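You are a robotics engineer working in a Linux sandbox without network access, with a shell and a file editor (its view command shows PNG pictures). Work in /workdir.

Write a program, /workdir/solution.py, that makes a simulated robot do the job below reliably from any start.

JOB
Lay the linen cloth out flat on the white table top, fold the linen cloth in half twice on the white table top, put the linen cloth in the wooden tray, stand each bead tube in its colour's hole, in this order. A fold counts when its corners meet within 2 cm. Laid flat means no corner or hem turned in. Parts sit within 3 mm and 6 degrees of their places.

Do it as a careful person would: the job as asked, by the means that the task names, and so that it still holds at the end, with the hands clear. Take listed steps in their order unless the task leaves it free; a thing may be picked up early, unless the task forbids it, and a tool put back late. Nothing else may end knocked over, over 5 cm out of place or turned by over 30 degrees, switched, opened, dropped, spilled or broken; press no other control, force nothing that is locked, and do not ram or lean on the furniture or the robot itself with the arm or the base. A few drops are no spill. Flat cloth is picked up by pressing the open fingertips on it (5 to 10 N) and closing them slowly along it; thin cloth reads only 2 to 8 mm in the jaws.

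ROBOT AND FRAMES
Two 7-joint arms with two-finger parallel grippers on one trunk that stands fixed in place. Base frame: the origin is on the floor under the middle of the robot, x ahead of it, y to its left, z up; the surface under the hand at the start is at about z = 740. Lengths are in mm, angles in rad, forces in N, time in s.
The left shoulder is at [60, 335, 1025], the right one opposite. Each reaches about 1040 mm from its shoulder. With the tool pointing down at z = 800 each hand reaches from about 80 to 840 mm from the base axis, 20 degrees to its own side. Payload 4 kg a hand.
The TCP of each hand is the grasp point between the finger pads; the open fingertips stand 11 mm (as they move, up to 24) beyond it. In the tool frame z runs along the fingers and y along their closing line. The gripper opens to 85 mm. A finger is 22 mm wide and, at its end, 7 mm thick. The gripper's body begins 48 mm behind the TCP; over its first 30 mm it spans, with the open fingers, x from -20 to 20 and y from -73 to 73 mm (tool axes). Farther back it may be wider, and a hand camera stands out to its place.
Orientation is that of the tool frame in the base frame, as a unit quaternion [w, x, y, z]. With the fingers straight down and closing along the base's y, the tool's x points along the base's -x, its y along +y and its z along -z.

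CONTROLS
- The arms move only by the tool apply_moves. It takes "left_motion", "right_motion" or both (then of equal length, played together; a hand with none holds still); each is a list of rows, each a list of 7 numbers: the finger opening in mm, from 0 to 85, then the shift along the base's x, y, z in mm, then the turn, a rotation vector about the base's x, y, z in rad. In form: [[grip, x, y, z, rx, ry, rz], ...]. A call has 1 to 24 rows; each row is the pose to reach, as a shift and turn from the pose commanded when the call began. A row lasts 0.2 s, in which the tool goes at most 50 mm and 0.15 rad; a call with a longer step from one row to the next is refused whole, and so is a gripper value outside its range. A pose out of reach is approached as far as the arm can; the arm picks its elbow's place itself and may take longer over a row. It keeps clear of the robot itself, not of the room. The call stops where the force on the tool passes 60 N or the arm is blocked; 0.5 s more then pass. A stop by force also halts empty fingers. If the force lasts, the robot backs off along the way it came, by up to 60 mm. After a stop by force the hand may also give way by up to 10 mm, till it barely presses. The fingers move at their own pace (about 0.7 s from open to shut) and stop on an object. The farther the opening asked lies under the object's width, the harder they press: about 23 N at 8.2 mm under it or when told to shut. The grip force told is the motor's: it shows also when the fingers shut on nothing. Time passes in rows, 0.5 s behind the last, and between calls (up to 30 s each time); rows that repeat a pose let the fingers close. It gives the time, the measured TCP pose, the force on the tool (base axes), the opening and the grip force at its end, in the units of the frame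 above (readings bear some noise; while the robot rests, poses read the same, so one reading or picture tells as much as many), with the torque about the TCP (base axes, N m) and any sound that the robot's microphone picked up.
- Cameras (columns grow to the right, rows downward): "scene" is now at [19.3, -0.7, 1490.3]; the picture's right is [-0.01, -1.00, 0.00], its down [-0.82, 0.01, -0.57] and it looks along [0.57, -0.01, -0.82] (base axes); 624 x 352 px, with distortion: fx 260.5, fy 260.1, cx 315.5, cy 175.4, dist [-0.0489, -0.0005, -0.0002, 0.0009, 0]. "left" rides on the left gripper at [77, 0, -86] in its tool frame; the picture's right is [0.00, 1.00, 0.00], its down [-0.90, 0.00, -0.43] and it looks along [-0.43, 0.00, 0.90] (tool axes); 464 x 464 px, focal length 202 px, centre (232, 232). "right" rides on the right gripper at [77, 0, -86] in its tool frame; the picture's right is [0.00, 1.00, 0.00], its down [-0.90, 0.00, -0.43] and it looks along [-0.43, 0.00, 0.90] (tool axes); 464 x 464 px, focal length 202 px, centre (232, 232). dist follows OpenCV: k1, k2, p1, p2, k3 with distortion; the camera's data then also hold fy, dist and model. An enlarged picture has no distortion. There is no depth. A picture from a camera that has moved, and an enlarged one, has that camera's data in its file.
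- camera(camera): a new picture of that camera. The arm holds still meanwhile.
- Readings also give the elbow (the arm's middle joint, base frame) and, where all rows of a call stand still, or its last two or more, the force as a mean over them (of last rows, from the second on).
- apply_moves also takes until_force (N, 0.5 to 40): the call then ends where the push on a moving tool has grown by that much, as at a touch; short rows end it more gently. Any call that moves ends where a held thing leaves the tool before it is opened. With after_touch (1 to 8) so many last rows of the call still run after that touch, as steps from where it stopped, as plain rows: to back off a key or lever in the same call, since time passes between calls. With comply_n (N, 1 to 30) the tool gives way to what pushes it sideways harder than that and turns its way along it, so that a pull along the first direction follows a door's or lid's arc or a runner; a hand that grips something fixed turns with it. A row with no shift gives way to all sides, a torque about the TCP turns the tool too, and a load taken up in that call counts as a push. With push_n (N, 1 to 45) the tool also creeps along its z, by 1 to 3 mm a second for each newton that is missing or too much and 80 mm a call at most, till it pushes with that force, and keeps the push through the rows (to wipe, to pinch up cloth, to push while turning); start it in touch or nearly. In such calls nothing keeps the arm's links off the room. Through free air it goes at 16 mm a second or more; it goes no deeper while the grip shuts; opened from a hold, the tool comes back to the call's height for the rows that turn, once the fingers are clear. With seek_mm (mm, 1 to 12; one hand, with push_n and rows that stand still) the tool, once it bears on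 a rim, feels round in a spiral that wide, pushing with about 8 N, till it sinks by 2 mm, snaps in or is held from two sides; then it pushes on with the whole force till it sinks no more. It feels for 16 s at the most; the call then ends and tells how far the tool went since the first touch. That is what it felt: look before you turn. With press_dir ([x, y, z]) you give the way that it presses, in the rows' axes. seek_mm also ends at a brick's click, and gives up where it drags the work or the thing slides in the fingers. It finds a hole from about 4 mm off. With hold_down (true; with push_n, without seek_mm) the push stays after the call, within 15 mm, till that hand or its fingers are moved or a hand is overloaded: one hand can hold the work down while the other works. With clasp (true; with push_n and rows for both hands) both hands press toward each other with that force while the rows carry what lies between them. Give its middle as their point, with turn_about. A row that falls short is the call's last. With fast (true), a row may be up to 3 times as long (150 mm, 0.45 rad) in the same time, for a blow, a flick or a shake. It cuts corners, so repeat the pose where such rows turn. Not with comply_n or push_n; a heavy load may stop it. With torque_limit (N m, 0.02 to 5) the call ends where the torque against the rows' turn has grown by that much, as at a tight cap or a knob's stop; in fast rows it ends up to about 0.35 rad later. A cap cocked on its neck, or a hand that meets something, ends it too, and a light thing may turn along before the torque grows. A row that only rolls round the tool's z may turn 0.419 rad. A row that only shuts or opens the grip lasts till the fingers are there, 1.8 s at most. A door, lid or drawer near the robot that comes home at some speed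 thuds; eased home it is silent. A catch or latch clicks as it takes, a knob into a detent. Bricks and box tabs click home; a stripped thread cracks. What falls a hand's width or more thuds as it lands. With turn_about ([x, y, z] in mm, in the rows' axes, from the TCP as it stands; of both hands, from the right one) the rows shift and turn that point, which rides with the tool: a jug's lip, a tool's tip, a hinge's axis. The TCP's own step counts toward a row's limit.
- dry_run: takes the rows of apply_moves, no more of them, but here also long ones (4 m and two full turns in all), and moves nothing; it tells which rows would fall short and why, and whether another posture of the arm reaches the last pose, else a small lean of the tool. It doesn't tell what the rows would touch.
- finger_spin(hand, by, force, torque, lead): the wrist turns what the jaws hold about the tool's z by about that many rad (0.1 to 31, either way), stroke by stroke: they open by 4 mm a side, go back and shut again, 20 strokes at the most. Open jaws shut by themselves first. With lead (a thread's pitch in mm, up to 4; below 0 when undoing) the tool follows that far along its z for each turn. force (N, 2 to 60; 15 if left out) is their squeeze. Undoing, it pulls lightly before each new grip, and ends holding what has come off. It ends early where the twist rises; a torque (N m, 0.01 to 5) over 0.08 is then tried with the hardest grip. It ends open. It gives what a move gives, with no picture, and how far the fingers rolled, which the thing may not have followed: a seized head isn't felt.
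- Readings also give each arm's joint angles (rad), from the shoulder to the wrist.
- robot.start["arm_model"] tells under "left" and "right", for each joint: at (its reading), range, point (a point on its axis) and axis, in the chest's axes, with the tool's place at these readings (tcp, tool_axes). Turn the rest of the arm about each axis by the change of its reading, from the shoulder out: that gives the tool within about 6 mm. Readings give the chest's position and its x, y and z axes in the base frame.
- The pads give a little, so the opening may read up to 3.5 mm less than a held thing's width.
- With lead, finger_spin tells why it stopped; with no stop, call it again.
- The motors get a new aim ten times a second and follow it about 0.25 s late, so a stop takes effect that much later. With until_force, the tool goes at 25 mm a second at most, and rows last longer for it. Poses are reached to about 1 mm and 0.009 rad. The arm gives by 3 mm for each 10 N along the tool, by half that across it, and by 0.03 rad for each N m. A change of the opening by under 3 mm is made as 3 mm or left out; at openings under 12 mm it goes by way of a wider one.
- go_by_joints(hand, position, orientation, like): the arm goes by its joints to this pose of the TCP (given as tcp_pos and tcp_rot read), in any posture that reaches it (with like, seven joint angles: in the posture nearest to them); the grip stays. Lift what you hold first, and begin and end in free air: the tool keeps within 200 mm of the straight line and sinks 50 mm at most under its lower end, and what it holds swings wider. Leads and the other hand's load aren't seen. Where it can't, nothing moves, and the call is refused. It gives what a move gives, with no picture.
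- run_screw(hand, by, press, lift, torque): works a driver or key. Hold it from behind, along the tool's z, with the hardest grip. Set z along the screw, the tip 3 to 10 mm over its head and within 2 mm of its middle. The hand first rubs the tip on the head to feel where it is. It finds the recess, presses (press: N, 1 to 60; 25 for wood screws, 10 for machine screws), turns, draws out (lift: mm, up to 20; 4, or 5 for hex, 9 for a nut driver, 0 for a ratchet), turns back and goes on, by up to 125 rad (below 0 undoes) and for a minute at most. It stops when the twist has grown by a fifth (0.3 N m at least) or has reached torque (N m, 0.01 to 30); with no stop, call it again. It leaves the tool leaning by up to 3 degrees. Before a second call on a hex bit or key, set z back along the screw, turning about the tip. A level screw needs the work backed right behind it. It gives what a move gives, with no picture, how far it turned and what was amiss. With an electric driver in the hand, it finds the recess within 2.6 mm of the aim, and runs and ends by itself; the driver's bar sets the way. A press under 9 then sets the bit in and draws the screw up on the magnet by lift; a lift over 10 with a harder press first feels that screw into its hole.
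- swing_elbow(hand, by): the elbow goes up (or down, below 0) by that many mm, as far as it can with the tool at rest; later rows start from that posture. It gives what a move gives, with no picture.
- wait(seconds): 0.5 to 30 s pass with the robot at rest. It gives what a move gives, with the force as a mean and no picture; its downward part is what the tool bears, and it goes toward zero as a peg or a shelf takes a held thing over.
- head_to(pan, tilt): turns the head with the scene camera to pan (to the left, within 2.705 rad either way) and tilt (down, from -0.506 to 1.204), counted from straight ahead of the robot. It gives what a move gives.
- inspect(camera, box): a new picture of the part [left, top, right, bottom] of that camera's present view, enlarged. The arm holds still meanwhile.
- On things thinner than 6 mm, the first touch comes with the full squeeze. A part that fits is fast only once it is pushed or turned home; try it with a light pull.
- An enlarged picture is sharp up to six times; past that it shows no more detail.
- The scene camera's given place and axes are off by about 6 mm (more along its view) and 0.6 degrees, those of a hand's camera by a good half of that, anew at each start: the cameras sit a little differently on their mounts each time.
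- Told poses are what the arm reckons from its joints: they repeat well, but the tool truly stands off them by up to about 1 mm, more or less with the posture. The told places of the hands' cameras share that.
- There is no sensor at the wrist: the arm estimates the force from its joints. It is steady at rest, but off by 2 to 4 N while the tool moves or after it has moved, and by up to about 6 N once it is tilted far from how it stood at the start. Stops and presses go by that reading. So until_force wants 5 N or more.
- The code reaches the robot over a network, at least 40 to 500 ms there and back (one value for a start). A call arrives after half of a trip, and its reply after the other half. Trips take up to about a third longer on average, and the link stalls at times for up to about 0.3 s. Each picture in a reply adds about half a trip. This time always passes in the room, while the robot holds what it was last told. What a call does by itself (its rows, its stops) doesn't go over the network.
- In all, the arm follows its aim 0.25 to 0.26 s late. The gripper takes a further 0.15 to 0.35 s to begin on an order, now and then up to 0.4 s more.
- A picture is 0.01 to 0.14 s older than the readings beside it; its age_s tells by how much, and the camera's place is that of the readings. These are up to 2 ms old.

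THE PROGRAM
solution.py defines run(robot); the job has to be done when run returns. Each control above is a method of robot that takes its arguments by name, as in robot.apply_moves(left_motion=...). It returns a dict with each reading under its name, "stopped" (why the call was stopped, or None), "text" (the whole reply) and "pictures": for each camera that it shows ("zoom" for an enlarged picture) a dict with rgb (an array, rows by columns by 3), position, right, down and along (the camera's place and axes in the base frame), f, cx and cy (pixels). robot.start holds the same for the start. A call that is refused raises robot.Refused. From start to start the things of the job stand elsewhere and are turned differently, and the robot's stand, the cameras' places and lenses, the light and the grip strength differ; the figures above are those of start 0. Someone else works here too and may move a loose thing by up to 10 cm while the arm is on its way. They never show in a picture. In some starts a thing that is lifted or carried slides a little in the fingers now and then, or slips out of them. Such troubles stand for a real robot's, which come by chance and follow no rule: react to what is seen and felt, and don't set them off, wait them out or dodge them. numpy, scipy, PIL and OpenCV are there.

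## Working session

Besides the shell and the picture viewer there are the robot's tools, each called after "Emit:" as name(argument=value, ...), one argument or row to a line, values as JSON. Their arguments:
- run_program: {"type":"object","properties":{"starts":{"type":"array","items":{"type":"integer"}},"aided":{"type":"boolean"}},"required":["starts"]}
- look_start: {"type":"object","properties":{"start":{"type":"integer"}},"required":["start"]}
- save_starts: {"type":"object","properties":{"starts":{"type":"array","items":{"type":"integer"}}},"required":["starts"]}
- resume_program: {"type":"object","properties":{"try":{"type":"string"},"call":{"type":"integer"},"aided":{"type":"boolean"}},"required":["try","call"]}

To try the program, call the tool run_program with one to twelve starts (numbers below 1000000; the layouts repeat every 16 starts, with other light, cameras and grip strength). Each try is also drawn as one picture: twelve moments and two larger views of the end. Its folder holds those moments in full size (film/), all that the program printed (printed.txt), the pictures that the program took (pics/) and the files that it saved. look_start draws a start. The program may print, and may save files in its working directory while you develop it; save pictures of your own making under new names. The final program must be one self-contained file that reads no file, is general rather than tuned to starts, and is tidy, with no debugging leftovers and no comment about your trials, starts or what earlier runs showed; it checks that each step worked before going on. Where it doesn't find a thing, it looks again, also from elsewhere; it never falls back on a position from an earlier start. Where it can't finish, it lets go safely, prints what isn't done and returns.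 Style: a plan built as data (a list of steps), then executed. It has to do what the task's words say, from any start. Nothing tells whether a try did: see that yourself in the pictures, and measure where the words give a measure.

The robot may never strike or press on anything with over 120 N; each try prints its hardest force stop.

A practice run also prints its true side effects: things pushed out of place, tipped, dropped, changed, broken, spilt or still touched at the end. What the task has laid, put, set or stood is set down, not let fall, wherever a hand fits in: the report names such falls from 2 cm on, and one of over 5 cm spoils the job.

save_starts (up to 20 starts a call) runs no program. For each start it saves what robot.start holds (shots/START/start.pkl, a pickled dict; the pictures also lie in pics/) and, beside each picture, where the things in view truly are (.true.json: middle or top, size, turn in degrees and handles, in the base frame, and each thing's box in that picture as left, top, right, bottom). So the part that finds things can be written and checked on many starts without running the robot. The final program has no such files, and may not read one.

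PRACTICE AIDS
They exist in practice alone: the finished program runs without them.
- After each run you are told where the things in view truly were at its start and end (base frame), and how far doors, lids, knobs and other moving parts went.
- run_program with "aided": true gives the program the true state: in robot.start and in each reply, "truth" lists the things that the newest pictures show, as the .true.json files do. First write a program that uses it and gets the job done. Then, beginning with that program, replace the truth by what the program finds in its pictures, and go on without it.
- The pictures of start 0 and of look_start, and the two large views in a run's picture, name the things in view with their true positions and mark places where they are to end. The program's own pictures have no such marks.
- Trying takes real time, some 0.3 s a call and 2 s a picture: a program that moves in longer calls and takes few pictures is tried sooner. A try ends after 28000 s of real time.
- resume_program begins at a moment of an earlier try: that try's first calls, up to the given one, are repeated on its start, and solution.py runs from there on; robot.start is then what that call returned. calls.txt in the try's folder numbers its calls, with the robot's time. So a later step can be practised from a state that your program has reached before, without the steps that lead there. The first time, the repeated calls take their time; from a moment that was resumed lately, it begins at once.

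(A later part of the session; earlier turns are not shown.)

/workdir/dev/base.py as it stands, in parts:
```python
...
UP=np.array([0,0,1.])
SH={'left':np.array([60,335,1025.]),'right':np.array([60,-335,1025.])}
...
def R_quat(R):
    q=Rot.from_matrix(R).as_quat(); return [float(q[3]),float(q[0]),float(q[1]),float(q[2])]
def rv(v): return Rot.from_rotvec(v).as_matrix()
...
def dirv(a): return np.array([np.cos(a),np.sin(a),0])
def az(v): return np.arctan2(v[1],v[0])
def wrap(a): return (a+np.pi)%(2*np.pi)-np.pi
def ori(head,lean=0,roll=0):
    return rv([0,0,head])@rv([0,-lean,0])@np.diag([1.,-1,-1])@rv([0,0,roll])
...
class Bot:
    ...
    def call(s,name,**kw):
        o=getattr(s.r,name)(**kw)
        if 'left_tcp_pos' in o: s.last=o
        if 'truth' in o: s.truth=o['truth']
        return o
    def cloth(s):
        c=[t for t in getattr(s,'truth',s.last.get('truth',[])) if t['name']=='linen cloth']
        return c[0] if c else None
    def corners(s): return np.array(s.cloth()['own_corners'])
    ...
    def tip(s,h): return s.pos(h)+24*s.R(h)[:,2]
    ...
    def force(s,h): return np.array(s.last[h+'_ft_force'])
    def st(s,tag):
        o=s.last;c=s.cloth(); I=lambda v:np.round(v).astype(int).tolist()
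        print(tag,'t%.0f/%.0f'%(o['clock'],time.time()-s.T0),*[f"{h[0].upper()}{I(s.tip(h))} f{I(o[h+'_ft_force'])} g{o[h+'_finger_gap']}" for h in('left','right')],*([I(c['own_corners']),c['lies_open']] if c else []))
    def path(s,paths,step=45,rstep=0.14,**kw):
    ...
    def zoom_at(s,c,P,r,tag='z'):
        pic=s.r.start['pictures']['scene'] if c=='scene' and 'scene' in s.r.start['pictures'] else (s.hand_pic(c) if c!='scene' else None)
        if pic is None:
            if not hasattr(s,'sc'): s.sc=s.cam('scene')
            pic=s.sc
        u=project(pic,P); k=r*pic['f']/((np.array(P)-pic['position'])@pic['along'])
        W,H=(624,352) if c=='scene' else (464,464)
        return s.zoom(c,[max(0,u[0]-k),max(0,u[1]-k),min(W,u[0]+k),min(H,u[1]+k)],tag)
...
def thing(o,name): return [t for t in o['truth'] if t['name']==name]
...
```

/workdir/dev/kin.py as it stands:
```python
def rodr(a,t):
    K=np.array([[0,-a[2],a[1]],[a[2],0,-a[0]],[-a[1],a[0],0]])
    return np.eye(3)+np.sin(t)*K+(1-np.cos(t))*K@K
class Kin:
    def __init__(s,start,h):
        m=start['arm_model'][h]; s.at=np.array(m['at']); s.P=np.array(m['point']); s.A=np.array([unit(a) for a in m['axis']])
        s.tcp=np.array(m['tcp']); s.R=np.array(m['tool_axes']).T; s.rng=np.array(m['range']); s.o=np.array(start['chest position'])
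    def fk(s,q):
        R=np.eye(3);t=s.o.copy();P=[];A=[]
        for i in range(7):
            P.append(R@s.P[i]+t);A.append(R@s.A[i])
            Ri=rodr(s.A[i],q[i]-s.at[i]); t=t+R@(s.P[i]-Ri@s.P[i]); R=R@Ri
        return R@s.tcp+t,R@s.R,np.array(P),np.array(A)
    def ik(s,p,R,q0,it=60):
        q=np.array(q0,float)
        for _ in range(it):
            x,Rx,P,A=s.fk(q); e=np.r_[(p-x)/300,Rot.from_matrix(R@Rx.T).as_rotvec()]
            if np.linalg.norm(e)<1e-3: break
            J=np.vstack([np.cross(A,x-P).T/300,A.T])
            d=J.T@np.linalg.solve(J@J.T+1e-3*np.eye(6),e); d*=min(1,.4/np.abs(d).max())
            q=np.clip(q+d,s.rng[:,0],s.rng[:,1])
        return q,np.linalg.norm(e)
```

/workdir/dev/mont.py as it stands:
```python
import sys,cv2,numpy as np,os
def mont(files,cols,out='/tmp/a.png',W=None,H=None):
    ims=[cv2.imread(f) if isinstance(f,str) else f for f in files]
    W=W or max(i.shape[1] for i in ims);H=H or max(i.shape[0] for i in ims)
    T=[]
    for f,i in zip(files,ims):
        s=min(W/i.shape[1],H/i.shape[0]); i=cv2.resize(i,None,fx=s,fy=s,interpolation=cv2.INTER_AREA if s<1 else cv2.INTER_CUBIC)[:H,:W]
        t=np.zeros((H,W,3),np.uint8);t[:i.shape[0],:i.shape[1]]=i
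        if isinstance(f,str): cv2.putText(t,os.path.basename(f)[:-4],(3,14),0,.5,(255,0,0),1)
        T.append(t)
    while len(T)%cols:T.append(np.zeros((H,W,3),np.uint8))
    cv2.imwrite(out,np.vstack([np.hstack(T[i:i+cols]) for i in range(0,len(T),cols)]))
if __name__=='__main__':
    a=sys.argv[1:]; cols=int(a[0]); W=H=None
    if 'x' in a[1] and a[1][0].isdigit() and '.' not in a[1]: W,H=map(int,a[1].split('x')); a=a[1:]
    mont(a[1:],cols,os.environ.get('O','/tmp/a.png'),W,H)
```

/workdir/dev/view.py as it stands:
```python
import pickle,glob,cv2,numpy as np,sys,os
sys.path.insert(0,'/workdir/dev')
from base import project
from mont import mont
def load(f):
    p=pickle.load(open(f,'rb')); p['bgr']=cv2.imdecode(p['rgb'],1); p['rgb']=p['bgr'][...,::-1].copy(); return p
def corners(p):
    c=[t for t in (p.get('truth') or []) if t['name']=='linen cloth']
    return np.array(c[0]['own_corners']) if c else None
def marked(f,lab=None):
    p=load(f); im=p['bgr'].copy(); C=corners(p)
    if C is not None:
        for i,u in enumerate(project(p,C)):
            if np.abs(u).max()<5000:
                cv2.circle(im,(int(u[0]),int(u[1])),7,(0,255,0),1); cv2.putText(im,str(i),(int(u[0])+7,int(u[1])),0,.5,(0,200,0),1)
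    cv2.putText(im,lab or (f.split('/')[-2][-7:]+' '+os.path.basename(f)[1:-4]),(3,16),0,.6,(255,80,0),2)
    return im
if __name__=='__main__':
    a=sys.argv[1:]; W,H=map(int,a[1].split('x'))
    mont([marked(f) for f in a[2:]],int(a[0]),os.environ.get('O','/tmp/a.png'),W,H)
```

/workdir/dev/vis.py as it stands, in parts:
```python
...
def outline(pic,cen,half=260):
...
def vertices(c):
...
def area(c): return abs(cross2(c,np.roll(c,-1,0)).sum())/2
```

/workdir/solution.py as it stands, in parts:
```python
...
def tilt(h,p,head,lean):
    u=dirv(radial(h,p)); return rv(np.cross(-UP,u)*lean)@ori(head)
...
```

```bash
cd /workdir; for d in runs/005*; do echo $d; cut -c1-220 $d/log.txt; done; python3 dev/view.py 5 380x300 runs/005*/d*.pkl
```

```text
runs/005_start3
park t8/6 L[525, 141, 980] f[-1, -1, 0] g85.3 R[405, -400, 1006] f[2, 2, -3] g85.3 [[594, 188, 759], [635, 125, 741], [608, 78, 741], [745, 173, 741]] 0.23
survey t16/15 L[556, 167, 1002] f[2, 1, 2] g85.3 R[405, -400, 1006] f[2, 2, -2] g85.3 [[594, 188, 759], [635, 125, 741], [608, 78, 741], [745, 173, 741]] 0.23
[755. 188.] 62 6.2 (34, 40)
[635. 213.] 117 3.7 (49, 22)
[594. 197.] 28 3.9 (34, 22)
[587. 188.] 75 5.1 (25, 22)
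[582. 154.] 115 2.6 (16, 31)
[590. 131.] 138 1.6 (28, 52)
[609.  81.] 77 2.2 (31, 70)
[662.  39.] 114 1.0 (70, 55)
[725.  92.] 132 1.7 (14, 52)
left [744.04676377 175.77458837] 0.8380272700461884 0.06 -2.3035653835436047
press t24/27 L[745, 176, 742] f[-1, 0, 4] g25.9 R[405, -400, 1006] f[2, 2, -2] g85.3 [[594, 189, 758], [635, 125, 741], [608, 78, 741], [745, 173, 740]] 0.23
pinch t33/64 L[746, 175, 743] f[0, 0, 7] g2.4 R[405, -400, 1006] f[2, 2, -3] g85.3 [[595, 189, 759], [635, 125, 741], [609, 81, 741], [744, 174, 740]] 0.23
  SHORT left 6 0.01 ['left_joint angles: [0.141, 1.14, -0.206, 0.721, 0.258, 1.265, -1.143]']
right [624.7110372   80.90987345] 0.0238992701765777 0.03 0.0238992701765777
press t44/96 L[742, 207, 784] f[1, 1, 1] g1.6 R[625, 81, 740] f[-1, 0, 4] g26.5 [[594, 186, 758], [636, 125, 741], [631, 85, 741], [751, 193, 757]] 0.23
pinch t46/105 L[742, 207, 784] f[0, 1, 2] g1.6 R[627, 81, 740] f[0, 0, 8] g0.0 [[595, 184, 757], [637, 125, 741], [636, 82, 740], [751, 193, 757]] 0.22
stopped stopped in row 2 (right hand): the held thing left the tool; the commanded pose is now the measured one
up t47/111 L[742, 207, 864] f[0, 0, 0] g1.6 R[625, 80, 812] f[1, -1, -2] g0.0 [[613, 207, 774], [665, 149, 742], [670, 134, 747], [763, 186, 845]] 0.19
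lifted t50/123 L[621, 243, 1020] f[-2, -1, -1] g1.6 R[620, 72, 1020] f[1, 1, -2] g0.0 [[650, 173, 785], [649, 268, 746], [600, 178, 891], [634, 258, 998]] 0.11
taut t54/136 L[621, 303, 1020] f[0, 1, 1] g1.6 R[621, 13, 1020] f[3, -1, -3] g0.0 [[650, 239, 784], [659, 344, 748], [602, 243, 890], [636, 319, 999]] 0.12
289.8858559159535
laid t59/162 L[471, 298, 750] f[1, 0, 0] g1.6 R[472, 17, 750] f[4, 0, -2] g0.0 [[723, 236, 741], [762, 352, 746], [582, 241, 742], [501, 286, 740]] 0.35
released t62/171 L[471, 298, 811] f[-1, 0, 0] g29.7 R[471, 17, 810] f[1, 0, -3] g30.0 [[723, 236, 741], [762, 352, 746], [582, 241, 741], [501, 290, 740]] 0.35
area 24440.43449998382
end t75/187 L[486, 193, 1002] f[-2, 1, 1] g84.8 R[405, -400, 1007] f[1, 1, -3] g30.0 [[723, 236, 741], [762, 352, 746], [582, 241, 741], [501, 290, 740]] 0.35
[651. 385.] 131 1.5 (100, 208)
[463. 295.] 61 3.4 (55, 40)
[560. 251.] 143 3.0 (109, 22)
[585. 245.] 100 1.1 (14, 67)
[721. 241.] 88 0.5 (97, 85)
[730. 320.] 130 2.4 (85, 14)
[737. 337.] 54 2.6 (16, 100)
runs/005_start4
park t7/7 L[506, 198, 959] f[1, 1, 0] g85.3 R[404, -400, 1006] f[2, 1, 0] g85.3 [[488, 203, 762], [552, 154, 741], [514, 107, 741], [656, 209, 741]] 0.23
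survey t15/16 L[463, 198, 1003] f[0, 1, 0] g85.3 R[405, -400, 1006] f[2, 0, -1] g85.3 [[488, 203, 762], [552, 154, 741], [514, 107, 741], [656, 209, 741]] 0.23
[669. 203.] 78 0.6 (76, 55)
[569. 200.] 86 4.4 (25, 19)
[567. 194.] 129 2.6 (14, 19)
[488. 228.] 113 3.0 (25, 22)
[485. 211.] 135 4.9 (22, 16)
[489. 181.] 138 0.9 (16, 52)
[512. 106.] 76 2.3 (28, 70)
[567.  66.] 109 1.3 (67, 40)
left [655.23351817 195.13858034] 0.5008354590933446 0.0 -2.6407571944964485
press t22/28 L[655, 195, 742] f[-1, 1, 7] g26.4 R[405, -400, 1007] f[1, 0, -1] g85.3 [[491, 208, 770], [552, 154, 741], [522, 118, 741], [658, 210, 740]] 0.23
pinch t24/38 L[656, 195, 743] f[-3, 1, 7] g8.7 R[405, -400, 1007] f[1, 0, -1] g85.3 [[492, 206, 769], [552, 154, 741], [528, 122, 741], [661, 205, 740]] 0.22
right [527.7382383  106.00231037] 0.013558714074861046 0.0 0.013558714074861046
press t34/75 L[654, 225, 786] f[0, 1, 1] g2.3 R[528, 107, 740] f[-1, 1, 4] g26.1 [[491, 195, 764], [553, 154, 742], [558, 116, 741], [673, 223, 741]] 0.22
pinch t36/83 L[654, 225, 786] f[0, 1, 1] g2.3 R[529, 107, 740] f[0, 1, 7] g0.0 [[491, 195, 764], [553, 154, 742], [559, 116, 741], [672, 223, 741]] 0.22
up t37/89 L[654, 225, 866] f[-1, 1, 0] g2.3 R[527, 106, 816] f[0, 2, 0] g0.0 [[499, 269, 741], [568, 164, 743], [597, 162, 749], [672, 213, 818]] 0.21
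lifted t40/102 L[570, 293, 1019] f[-2, 1, 1] g2.3 R[570, 123, 1019] f[1, 2, -1] g0.0 [[605, 229, 810], [564, 302, 767], [600, 256, 889], [562, 313, 971]] 0.12
taut t44/113 L[569, 353, 1020] f[-1, -1, 0] g2.3 R[570, 62, 1021] f[1, 1, -1] g0.0 [[601, 282, 812], [569, 356, 767], [598, 315, 890], [559, 372, 971]] 0.12
290.22953274762864
laid t49/142 L[420, 349, 750] f[0, 1, 0] g2.3 R[421, 67, 749] f[2, 3, 0] g0.0 [[660, 287, 751], [682, 353, 744], [584, 359, 743], [446, 347, 741]] 0.34
released t51/150 L[420, 349, 810] f[0, 2, 0] g30.4 R[420, 67, 810] f[2, 2, 0] g29.9 [[661, 287, 751], [683, 353, 744], [585, 359, 744], [446, 346, 741]] 0.35
area 25508.331467738783
end t64/168 L[433, 236, 1003] f[-1, 2, 0] g85.3 R[404, -400, 1007] f[1, 2, 0] g29.9 [[661, 287, 751], [683, 353, 744], [585, 359, 744], [446, 346, 741]] 0.35
[576. 416.] 138 3.2 (14, 25)
[556. 434.] 97 1.3 (31, 25)
[424. 373.] 124 3.4 (16, 31)
[397. 352.] 58 6.3 (31, 16)
[513. 275.] 142 0.8 (112, 142)
[645. 279.] 136 3.1 (142, 14)
[660. 291.] 105 2.2 (14, 16)
[681. 351.] 94 1.0 (61, 124)
runs/005_start7
park t8/6 L[531, 115, 990] f[-1, 0, 1] g85.2 R[405, -400, 1006] f[1, 0, -2] g85.2 [[555, 320, 741], [534, 204, 743], [505, 167, 741], [665, 238, 741]] 0.31
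survey t16/16 L[455, 227, 1003] f[-1, -1, 0] g85.2 R[405, -400, 1006] f[1, -1, -1] g85.2 [[555, 320, 741], [534, 204, 743], [505, 167, 741], [665, 238, 741]] 0.31
[667. 241.] 95 1.6 (82, 70)
[558. 322.] 88 0.3 (73, 70)
[496. 289.] 110 4.1 (67, 22)
[490. 255.] 100 2.5 (16, 76)
[507. 168.] 77 2.6 (25, 52)
[532. 107.] 100 2.1 (61, 58)
[615. 135.] 152 5.4 (14, 49)
[680. 163.] 110 1.5 (55, 82)
left [552.21730436 306.50601978] 1.2165946050171266 0.0 -1.9249980485726665
press t27/26 L[552, 306, 741] f[-2, 1, 5] g25.7 R[405, -400, 1006] f[1, 0, 0] g85.2 [[555, 319, 741], [534, 204, 743], [505, 167, 741], [665, 238, 741]] 0.3
pinch t35/51 L[553, 306, 741] f[0, 0, 5] g1.7 R[405, -400, 1006] f[1, 0, 0] g85.2 [[558, 320, 746], [534, 204, 743], [504, 166, 741], [669, 237, 741]] 0.3
right [657.02432203 228.75076701] 0.8969564042463025 0.39 -2.2446362493434906
press t46/101 L[551, 337, 788] f[-2, 0, 1] g1.7 R[657, 229, 745] f[2, 0, 3] g25.7 [[556, 350, 793], [534, 214, 742], [504, 176, 741], [688, 235, 741]] 0.31
pinch t50/120 L[551, 337, 788] f[-2, 0, 1] g1.7 R[658, 231, 745] f[-1, -1, 7] g0.0 [[556, 350, 793], [534, 214, 742], [500, 176, 741], [691, 223, 741]] 0.3
  SHORT right 8 0.01 ['right_joint angles: [0.599, 1.201, -0.51, 0.623, 0.485, 0.998, 0.003]']
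up t51/126 L[551, 336, 868] f[-1, 0, 0] g1.7 R[657, 228, 817] f[-2, -2, -1] g0.0 [[556, 350, 873], [536, 223, 742], [489, 177, 741], [703, 236, 741]] 0.35
lifted t56/152 L[570, 294, 1021] f[-1, -1, 0] g1.7 R[570, 123, 1021] f[1, 0, -2] g0.0 [[560, 305, 1026], [583, 307, 778], [576, 131, 741], [572, 315, 779]] 0.21
taut t60/165 L[570, 353, 1020] f[-1, 0, 0] g1.7 R[569, 64, 1020] f[0, 0, -1] g0.0 [[559, 363, 1025], [584, 368, 777], [574, 185, 741], [573, 377, 779]] 0.21
288.8838326116905
laid t66/194 L[420, 349, 750] f[0, 0, 0] g1.7 R[421, 67, 750] f[4, 0, -3] g0.0 [[409, 359, 756], [673, 359, 741], [531, 267, 741], [671, 403, 741]] 0.33
released t70/203 L[420, 348, 810] f[-2, 0, 2] g29.5 R[421, 67, 811] f[0, -1, -2] g30.0 [[405, 347, 743], [673, 359, 741], [531, 267, 741], [671, 403, 741]] 0.33
area 24856.52716994175
end t86/223 L[433, 237, 1003] f[-2, 1, -1] g84.7 R[405, -400, 1007] f[1, -1, 2] g30.0 [[405, 347, 743], [673, 359, 741], [531, 267, 741], [671, 403, 741]] 0.33
[677. 395.] 113 0.7 (19, 31)
[654. 406.] 147 1.6 (28, 253)
[411. 350.] 46 3.3 (253, 124)
[536. 271.] 89 1.1 (16, 79)
[708. 320.] 111 3.6 (46, 25)
```

View /tmp/a.png

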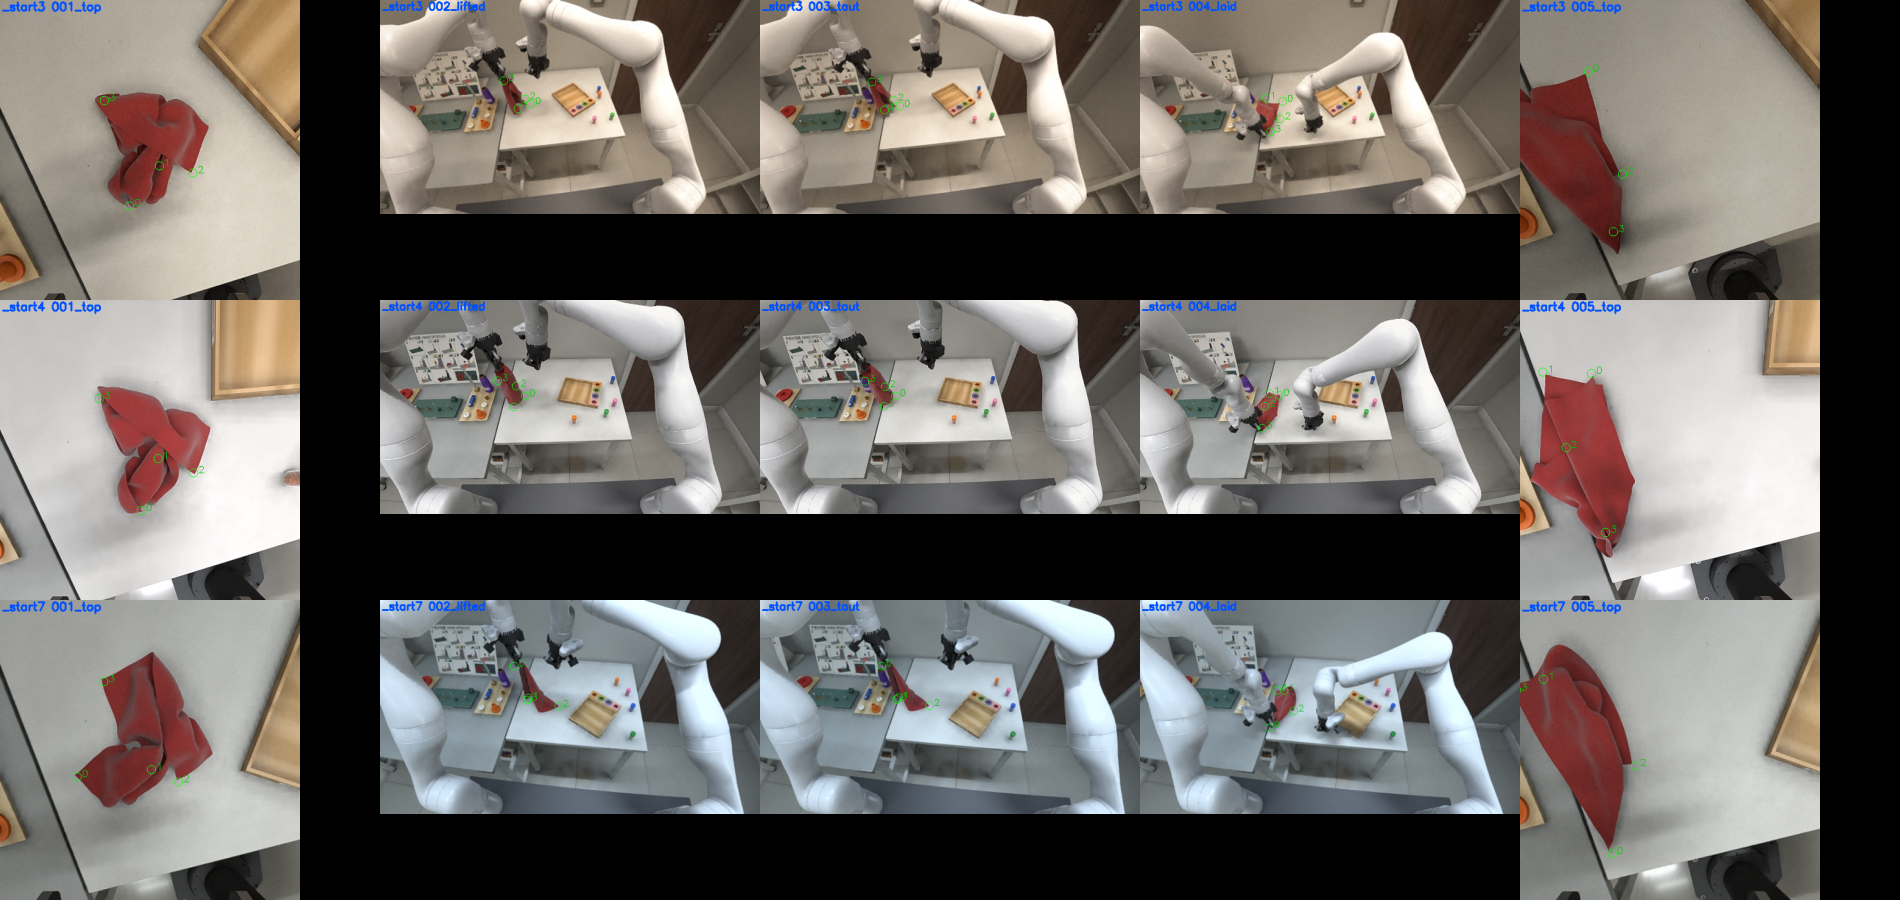

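```bash
cd /workdir; cat > dev/mot.py <<'E'
LOG=open('log.txt','w')
def print(*a): LOG.write(' '.join(str(x) for x in a)+'\n'); LOG.flush()
def v3(p,z=0): return np.array([p[0],p[1],z],float)
SG={'left':1,'right':-1}
def radial(h,p): return az(np.asarray(p)[:2]-SH[h][:2])
def pose(tip,yaw,tilt=(0,0)): return np.r_[tip,yaw,tilt[0],tilt[1]].astype(float)
def rot_of(q): return rv([q[5],-q[4],0])@ori(q[3])
def reach(h,q): return np.linalg.norm(q[:3]-333.5*rot_of(q)[:,2]-SH[h])
def near_yaw(h,p,yaw): r=radial(h,p); return r+wrap(yaw-r)
def leaning(h,tip,yaw,lo=0,lim=680):
    u=dirv(radial(h,tip))
    for a in np.arange(lo,1.4,.02):
        q=pose(tip,yaw,a*u)
        if reach(h,q)<lim: break
    return q
def at(q,p=None,z=None,dz=0):
    q=q.copy()
    if p is not None: q[:len(p)]=p
    if z is not None: q[2]=z
    q[2]+=dz; return q
def pinch_pose(h,p,line):
    r=radial(h,p); best=None
    for d in np.radians(np.arange(-90,91,5)):
        for flip in (0,np.pi):
            rel=wrap(line+d+flip-r)
            if abs(rel)>1.9: continue
            for a in np.arange(0,.9,.03):
                q=pose(v3(p,740),r+rel,a*dirv(r+rel))
                if max(reach(h,q),reach(h,at(q,z=820)))<710:
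                    c=abs(d)+1.5*a+.1*abs(rel)
                    if best is None or c<best[0]: best=(c,q)
                    break
    return best[1]
class Bot2(Bot):
    def __init__(s,r):
        Bot.__init__(s,r); s.kin={h:Kin(r.start,h) for h in SG} if 'arm_model' in r.start else None
    def q(s,h):
        R=s.R(h); z=R[:,2]; a=np.arccos(np.clip(-z[2],-1,1)); t=z[:2]*a/max(np.sin(a),1e-9)
        return pose(s.tip(h),near_yaw(h,s.tip(h),az((rv([t[1],-t[0],0]).T@R)[:,0])),t)
    def go(s,P,g=None,step=42,**kw):
        if g is not None:
            for h in P: s.grip[h]=float(g)
        cur={h:s.q(h) for h in P}; W={h:[] for h in P}
        for i in range(len(next(iter(P.values())))):
            n=1
            for h in P:
                d=P[h][i]-cur[h]; turn=abs(d[3])+np.linalg.norm(d[4:])
                n=max(n,int(np.ceil((np.linalg.norm(d[:3])+24*np.linalg.norm(d[4:]))/step)),int(np.ceil(turn/.135)))
            for h in P:
                for k in range(1,n+1):
                    q=cur[h]+(P[h][i]-cur[h])*k/n; R=rot_of(q); W[h].append((q[:3]-24*R[:,2],R,None))
                cur[h]=P[h][i]
        return s.path(W,step=50,rstep=.149,**kw)
    def home(s,h):
        q=s.parkq(h); R=rot_of(q); p=q[:3]-24*R[:,2]
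        j,e=s.kin[h].ik(p,R,[-.6,.3,-.6,1.9,.2,.9,0])
        s.call('go_by_joints',hand=h,position=[float(x) for x in p],orientation=R_quat(R),like=[float(x) for x in j])
    def parkq(s,h): return pose([420,SG[h]*380,1000],0,(.2,0))
    def survey(s,cen,tag='top'):
        h='left'; r=radial(h,cen)
        for a in np.arange(0.15,1,.03):
            q=pose(UP,r,a*dirv(r)); R=rot_of(q); q[:3]=v3(cen,740)-280*R[:,2]-50*R[:,0]
            if reach(h,q)<690: break
        s.go({h:[q],'right':[pose([430,-200,980],0.2,(.2,0))]},g=85)
        pic=s.zoom_at(h,v3(cen,740),230,tag); return outline(pic,cen)
    def grab(s,h,v,g=26,f=7,depth=16,refine=True):
        p=v['tip']+depth*v['into']; q=pinch_pose(h,p,az(v['into'])); R=rot_of(q)
        hov=at(q,q[:3]-90*R[:,2]-20*R[:,0])
        s.go({h:[at(s.q(h),z=max(s.q(h)[2],880)),at(hov,z=max(hov[2],880)),hov]},g=60)
        if refine:
            pic=s.zoom_at(h,v3(p,740),90,'close'); V=vertices(outline(pic,p,110)); v=min(V,key=lambda w:np.linalg.norm(w['tip']-v['tip']))
            p=v['tip']+depth*v['into']; q=at(q,p); print('refined',np.round(v['tip']),round(v['angle']),v['L'],np.round(q,2))
        low=11*np.sin(np.linalg.norm(q[4:]))
        s.go({h:[at(q,z=790),at(q,z=790),at(q,z=746+low)]},g=g)
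        s.call('apply_moves',**{h+'_motion':[[x,0,0,0,0,0,0] for x in [g,g,g,g,g*.75,g*.5,0,0]]},push_n=f,press_dir=[0,0,-1]); s.grip[h]=0; s.st('pinch')
        return wrap(q[3]-az(v['into']))
def show(V):
    for v in V: print('   ',np.round(v['tip']),round(v['angle']),round(v['blunt'],1),v['L'])
E
cat > /tmp/exp.py <<'E'
PAIR={567:(3,2),661:(3,2),562:(0,3),546:(0,3),776:(3,2),606:(3,2)}
def run(robot):
    b=Bot2(robot)
    cl=b.cloth(); cen=np.array(cl['centre']); tb=thing(robot.start,'white table top')[0]
    b.home('right'); b.home('left')
    ty=np.radians(tb['yaw']); left=-dirv(ty); back=dirv(ty+np.pi/2)
    Z=v3(tb['top'])+left*195-back*312+back*60
    ids=PAIR[int(cen[0])]
    for rnd in range(2):
        c=b.survey(cen); V=vertices(c); b.st('survey'); C=b.corners(); print('area',area(c)); show(V)
        if rnd==1:
            if b.cloth()['lies_open']>.93: break
            D=[min(np.linalg.norm(v['tip']-C[i,:2])+.3*abs(v['angle']-90) for v in V) for i in range(4)]
            i=min(range(4),key=lambda i:D[i]+D[i-1]); ids=(i,i-1)
        pick=[min(V,key=lambda v:np.linalg.norm(v['tip']-C[i,:2])) for i in ids]
        pick.sort(key=lambda v:-v['tip']@left[:2]); rel={}
        for h,v in zip(('left','right'),pick):
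            rel[h]=b.grab(h,v)
            if h=='left' and np.linalg.norm(pick[0]['tip']-pick[1]['tip'])<170:
                q=b.q(h); b.go({h:[leaning(h,q[:3]+[0,0,15],q[3],.35)]})
        def poses(mid,z,w):
            o={}
            for h in SG:
                t=v3(mid+SG[h]*left*w/2,z); r=radial(h,t); y=r+np.clip(wrap(az(back)-SG[h]*np.pi/4+rel[h]-r),-2.2,2.2)
                o[h]=leaning(h,t,y,.15)
            return o
        def go(L,**kw): return b.go({h:[l[h] for l in L] for h in SG},**kw)
        b.go({h:[leaning(h,b.tip(h)+[0,0,100],b.q(h)[3],.15)] for h in SG}); b.st('up')
        go([poses(Z+back*150,1030,180)]); b.st('lifted')
        for w in range(200,270,10):
            go([poses(Z+back*150,1030,w)]); b.st('w%d'%w)
            if (b.force('right')-b.force('left'))@left>12: break
        b.zoom_at('scene',Z+back*150+UP*900,230,'taut')
        w-=12
        go([poses(Z+back*290,1030,w),poses(Z+back*280,975,w),poses(Z+back*60,770,w),poses(Z,750,w)],step=25); b.st('laid')
        b.go({h:[b.q(h)]*3+[at(b.q(h),dz=120)] for h in SG},g=30); b.st('released')
        cen=Z+back*120
    c=b.survey(cen); print('area',area(c)); b.st('end'); show(vertices(c))
E
cat dev/base.py dev/kin.py dev/vis.py dev/mot.py /tmp/exp.py > solution.py
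```

```text
(no output)
```

Emit:
run_program(
  starts=[4,3,7],
  aided=true,
)

```text
start 4: the program ran to its end; ended at 114 s after 49 calls; force stops 0; side effects: none; picture: runs/006_start4/film.png
truly, at the start (base frame, mm): linen cloth middle [567.0, 162.0, 760.0], its own corners [[488.0, 203.0, 762.0], [552.0, 154.0, 741.0], [514.0, 107.0, 741.0], [656.0, 209.0, 741.0]], 23% lying open; white table top top [672.0, 23.0, 740.0], turned -90.0 degrees; wooden tray top [670.0, -54.0, 745.0], turned 165.0 degrees; wooden tray middle [663.0, -78.0, 754.0], turned 165.0 degrees; bead tube middle [460.0, -34.0, 768.0], turned -60.0 degrees; bead tube middle [493.0, -203.0, 768.0], turned -27.0 degrees; bead tube middle [737.0, -282.0, 768.0], turned -27.0 degrees; bead tube middle [562.0, -262.0, 768.0], turned 70.0 degrees; cone holder middle [513.0, 468.0, 774.0], turned -90.0 degrees; tension disc middle [577.0, 468.0, 762.0], turned -90.0 degrees; tension weight middle [629.0, 468.0, 759.0], turned -90.0 degrees; violet cord cone middle [693.0, 468.0, 813.0], turned -90.0 degrees; spooler parts board middle [605.0, 508.0, 757.0], turned -90.0 degrees; tension disc middle [511.0, 548.0, 762.0], turned -90.0 degrees; guide arm middle [604.0, 548.0, 765.0], turned -90.0 degrees; guide mast middle [695.0, 548.0, 835.0], turned -90.0 degrees
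truly, at the end (base frame, mm): linen cloth middle [720.0, 188.0, 753.0], its own corners [[658.0, 151.0, 741.0], [736.0, 142.0, 741.0], [738.0, 111.0, 761.0], [703.0, 340.0, 741.0]], 37% lying open; white table top top [672.0, 23.0, 740.0], turned -90.0 degrees; wooden tray top [670.0, -54.0, 745.0], turned 165.0 degrees; wooden tray middle [663.0, -78.0, 754.0], turned 165.0 degrees; bead tube middle [460.0, -34.0, 768.0], turned -60.0 degrees; bead tube middle [493.0, -203.0, 768.0], turned -27.0 degrees; bead tube middle [737.0, -282.0, 768.0], turned -27.0 degrees; bead tube middle [562.0, -262.0, 768.0], turned 70.0 degrees; cone holder middle [513.0, 468.0, 774.0], turned -90.0 degrees; tension disc middle [577.0, 468.0, 762.0], turned -90.0 degrees; tension weight middle [629.0, 468.0, 759.0], turned -90.0 degrees; violet cord cone middle [693.0, 468.0, 813.0], turned -90.0 degrees; tension disc middle [511.0, 548.0, 762.0], turned -90.0 degrees; spooler parts board middle [605.0, 508.0, 757.0], turned -90.0 degrees; guide arm middle [604.0, 548.0, 765.0], turned -90.0 degrees; guide mast middle [695.0, 548.0, 835.0], turned -90.0 degrees

start 3: the program ran to its end; ended at 117 s after 52 calls; force stops 0; side effects: none; picture: runs/006_start3/film.png
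truly, at the start (base frame, mm): linen cloth middle [661.0, 131.0, 759.0], its own corners [[594.0, 188.0, 759.0], [635.0, 125.0, 741.0], [608.0, 78.0, 741.0], [745.0, 173.0, 741.0]], 23% lying open; white table top top [723.0, -27.0, 740.0], turned -90.0 degrees; wooden tray top [730.0, -102.0, 745.0], turned 121.0 degrees; wooden tray middle [708.0, -115.0, 754.0], turned 121.0 degrees; bead tube middle [702.0, -290.0, 768.0], turned 14.0 degrees; bead tube middle [521.0, -319.0, 768.0], turned 145.0 degrees; bead tube middle [752.0, -297.0, 768.0], turned 27.0 degrees; bead tube middle [510.0, -212.0, 768.0], turned 26.0 degrees; cone holder middle [563.0, 418.0, 774.0], turned -90.0 degrees; tension disc middle [627.0, 418.0, 762.0], turned -90.0 degrees; tension weight middle [679.0, 418.0, 759.0], turned -90.0 degrees; violet cord cone middle [743.0, 418.0, 813.0], turned -90.0 degrees; spooler parts board middle [655.0, 458.0, 757.0], turned -90.0 degrees; tension disc middle [561.0, 498.0, 762.0], turned -90.0 degrees; guide arm middle [654.0, 498.0, 765.0], turned -90.0 degrees
truly, at the end (base frame, mm): linen cloth middle [613.0, 51.0, 753.0], its own corners [[467.0, 37.0, 744.0], [702.0, -9.0, 742.0], [711.0, 73.0, 753.0], [660.0, 40.0, 753.0]], 31% lying open; white table top top [723.0, -27.0, 740.0], turned -90.0 degrees; wooden tray top [730.0, -102.0, 745.0], turned 121.0 degrees; wooden tray middle [708.0, -115.0, 754.0], turned 121.0 degrees; bead tube middle [702.0, -290.0, 768.0], turned 14.0 degrees; bead tube middle [521.0, -319.0, 768.0], turned 145.0 degrees; bead tube middle [752.0, -297.0, 768.0], turned 27.0 degrees; bead tube middle [510.0, -212.0, 768.0], turned 26.0 degrees; cone holder middle [563.0, 418.0, 774.0], turned -90.0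 degrees; tension disc middle [627.0, 418.0, 762.0], turned -90.0 degrees; tension weight middle [679.0, 418.0, 759.0], turned -90.0 degrees; violet cord cone middle [743.0, 418.0, 813.0], turned -90.0 degrees; tension disc middle [561.0, 498.0, 762.0], turned -90.0 degrees; spooler parts board middle [655.0, 458.0, 757.0], turned -90.0 degrees; guide arm middle [654.0, 498.0, 765.0], turned -90.0 degrees; guide mast middle [745.0, 498.0, 835.0], turned -90.0 degrees

start 7: the program ran to its end; ended at 146 s after 52 calls; force stops 0; side effects: none; picture: runs/006_start7/film.png
truly, at the start (base frame, mm): linen cloth middle [562.0, 198.0, 757.0], its own corners [[555.0, 320.0, 741.0], [534.0, 204.0, 743.0], [505.0, 167.0, 741.0], [665.0, 238.0, 741.0]], 31% lying open; white table top top [672.0, 23.0, 740.0], turned -90.0 degrees; wooden tray top [522.0, -59.0, 745.0], turned -122.0 degrees; wooden tray middle [543.0, -72.0, 754.0], turned -122.0 degrees; bead tube middle [769.0, -193.0, 768.0], turned 133.0 degrees; bead tube middle [413.0, -243.0, 768.0], turned -49.0 degrees; bead tube middle [583.0, -264.0, 768.0], turned 102.0 degrees; bead tube middle [692.0, -252.0, 768.0], turned 149.0 degrees; cone holder middle [513.0, 468.0, 774.0], turned -90.0 degrees; tension disc middle [577.0, 468.0, 762.0], turned -90.0 degrees; violet cord cone middle [693.0, 468.0, 813.0], turned -90.0 degrees; tension weight middle [629.0, 468.0, 759.0], turned -90.0 degrees
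truly, at the end (base frame, mm): linen cloth middle [583.0, 124.0, 748.0], its own corners [[549.0, 116.0, 741.0], [673.0, 84.0, 762.0], [404.0, 86.0, 745.0], [676.0, 96.0, 766.0]], 29% lying open; white table top top [672.0, 23.0, 740.0], turned -90.0 degrees; wooden tray top [610.0, -51.0, 745.0], turned -123.0 degrees; wooden tray middle [631.0, -65.0, 754.0], turned -123.0 degrees; bead tube middle [769.0, -193.0, 768.0], turned 133.0 degrees; bead tube middle [413.0, -243.0, 768.0], turned -49.0 degrees; bead tube middle [583.0, -264.0, 768.0], turned 102.0 degrees; bead tube middle [692.0, -252.0, 768.0], turned 149.0 degrees; cone holder middle [513.0, 468.0, 774.0], turned -90.0 degrees; tension disc middle [577.0, 468.0, 762.0], turned -90.0 degrees; tension weight middle [629.0, 468.0, 759.0], turned -90.0 degrees; violet cord cone middle [693.0, 468.0, 813.0], turned -90.0 degrees; tension disc middle [511.0, 548.0, 762.0], turned -90.0 degrees; spooler parts board middle [605.0, 508.0, 757.0], turned -90.0 degrees; guide arm middle [604.0, 548.0, 765.0], turned -90.0 degrees; guide mast middle [695.0, 548.0, 835.0], turned -90.0 degrees
```

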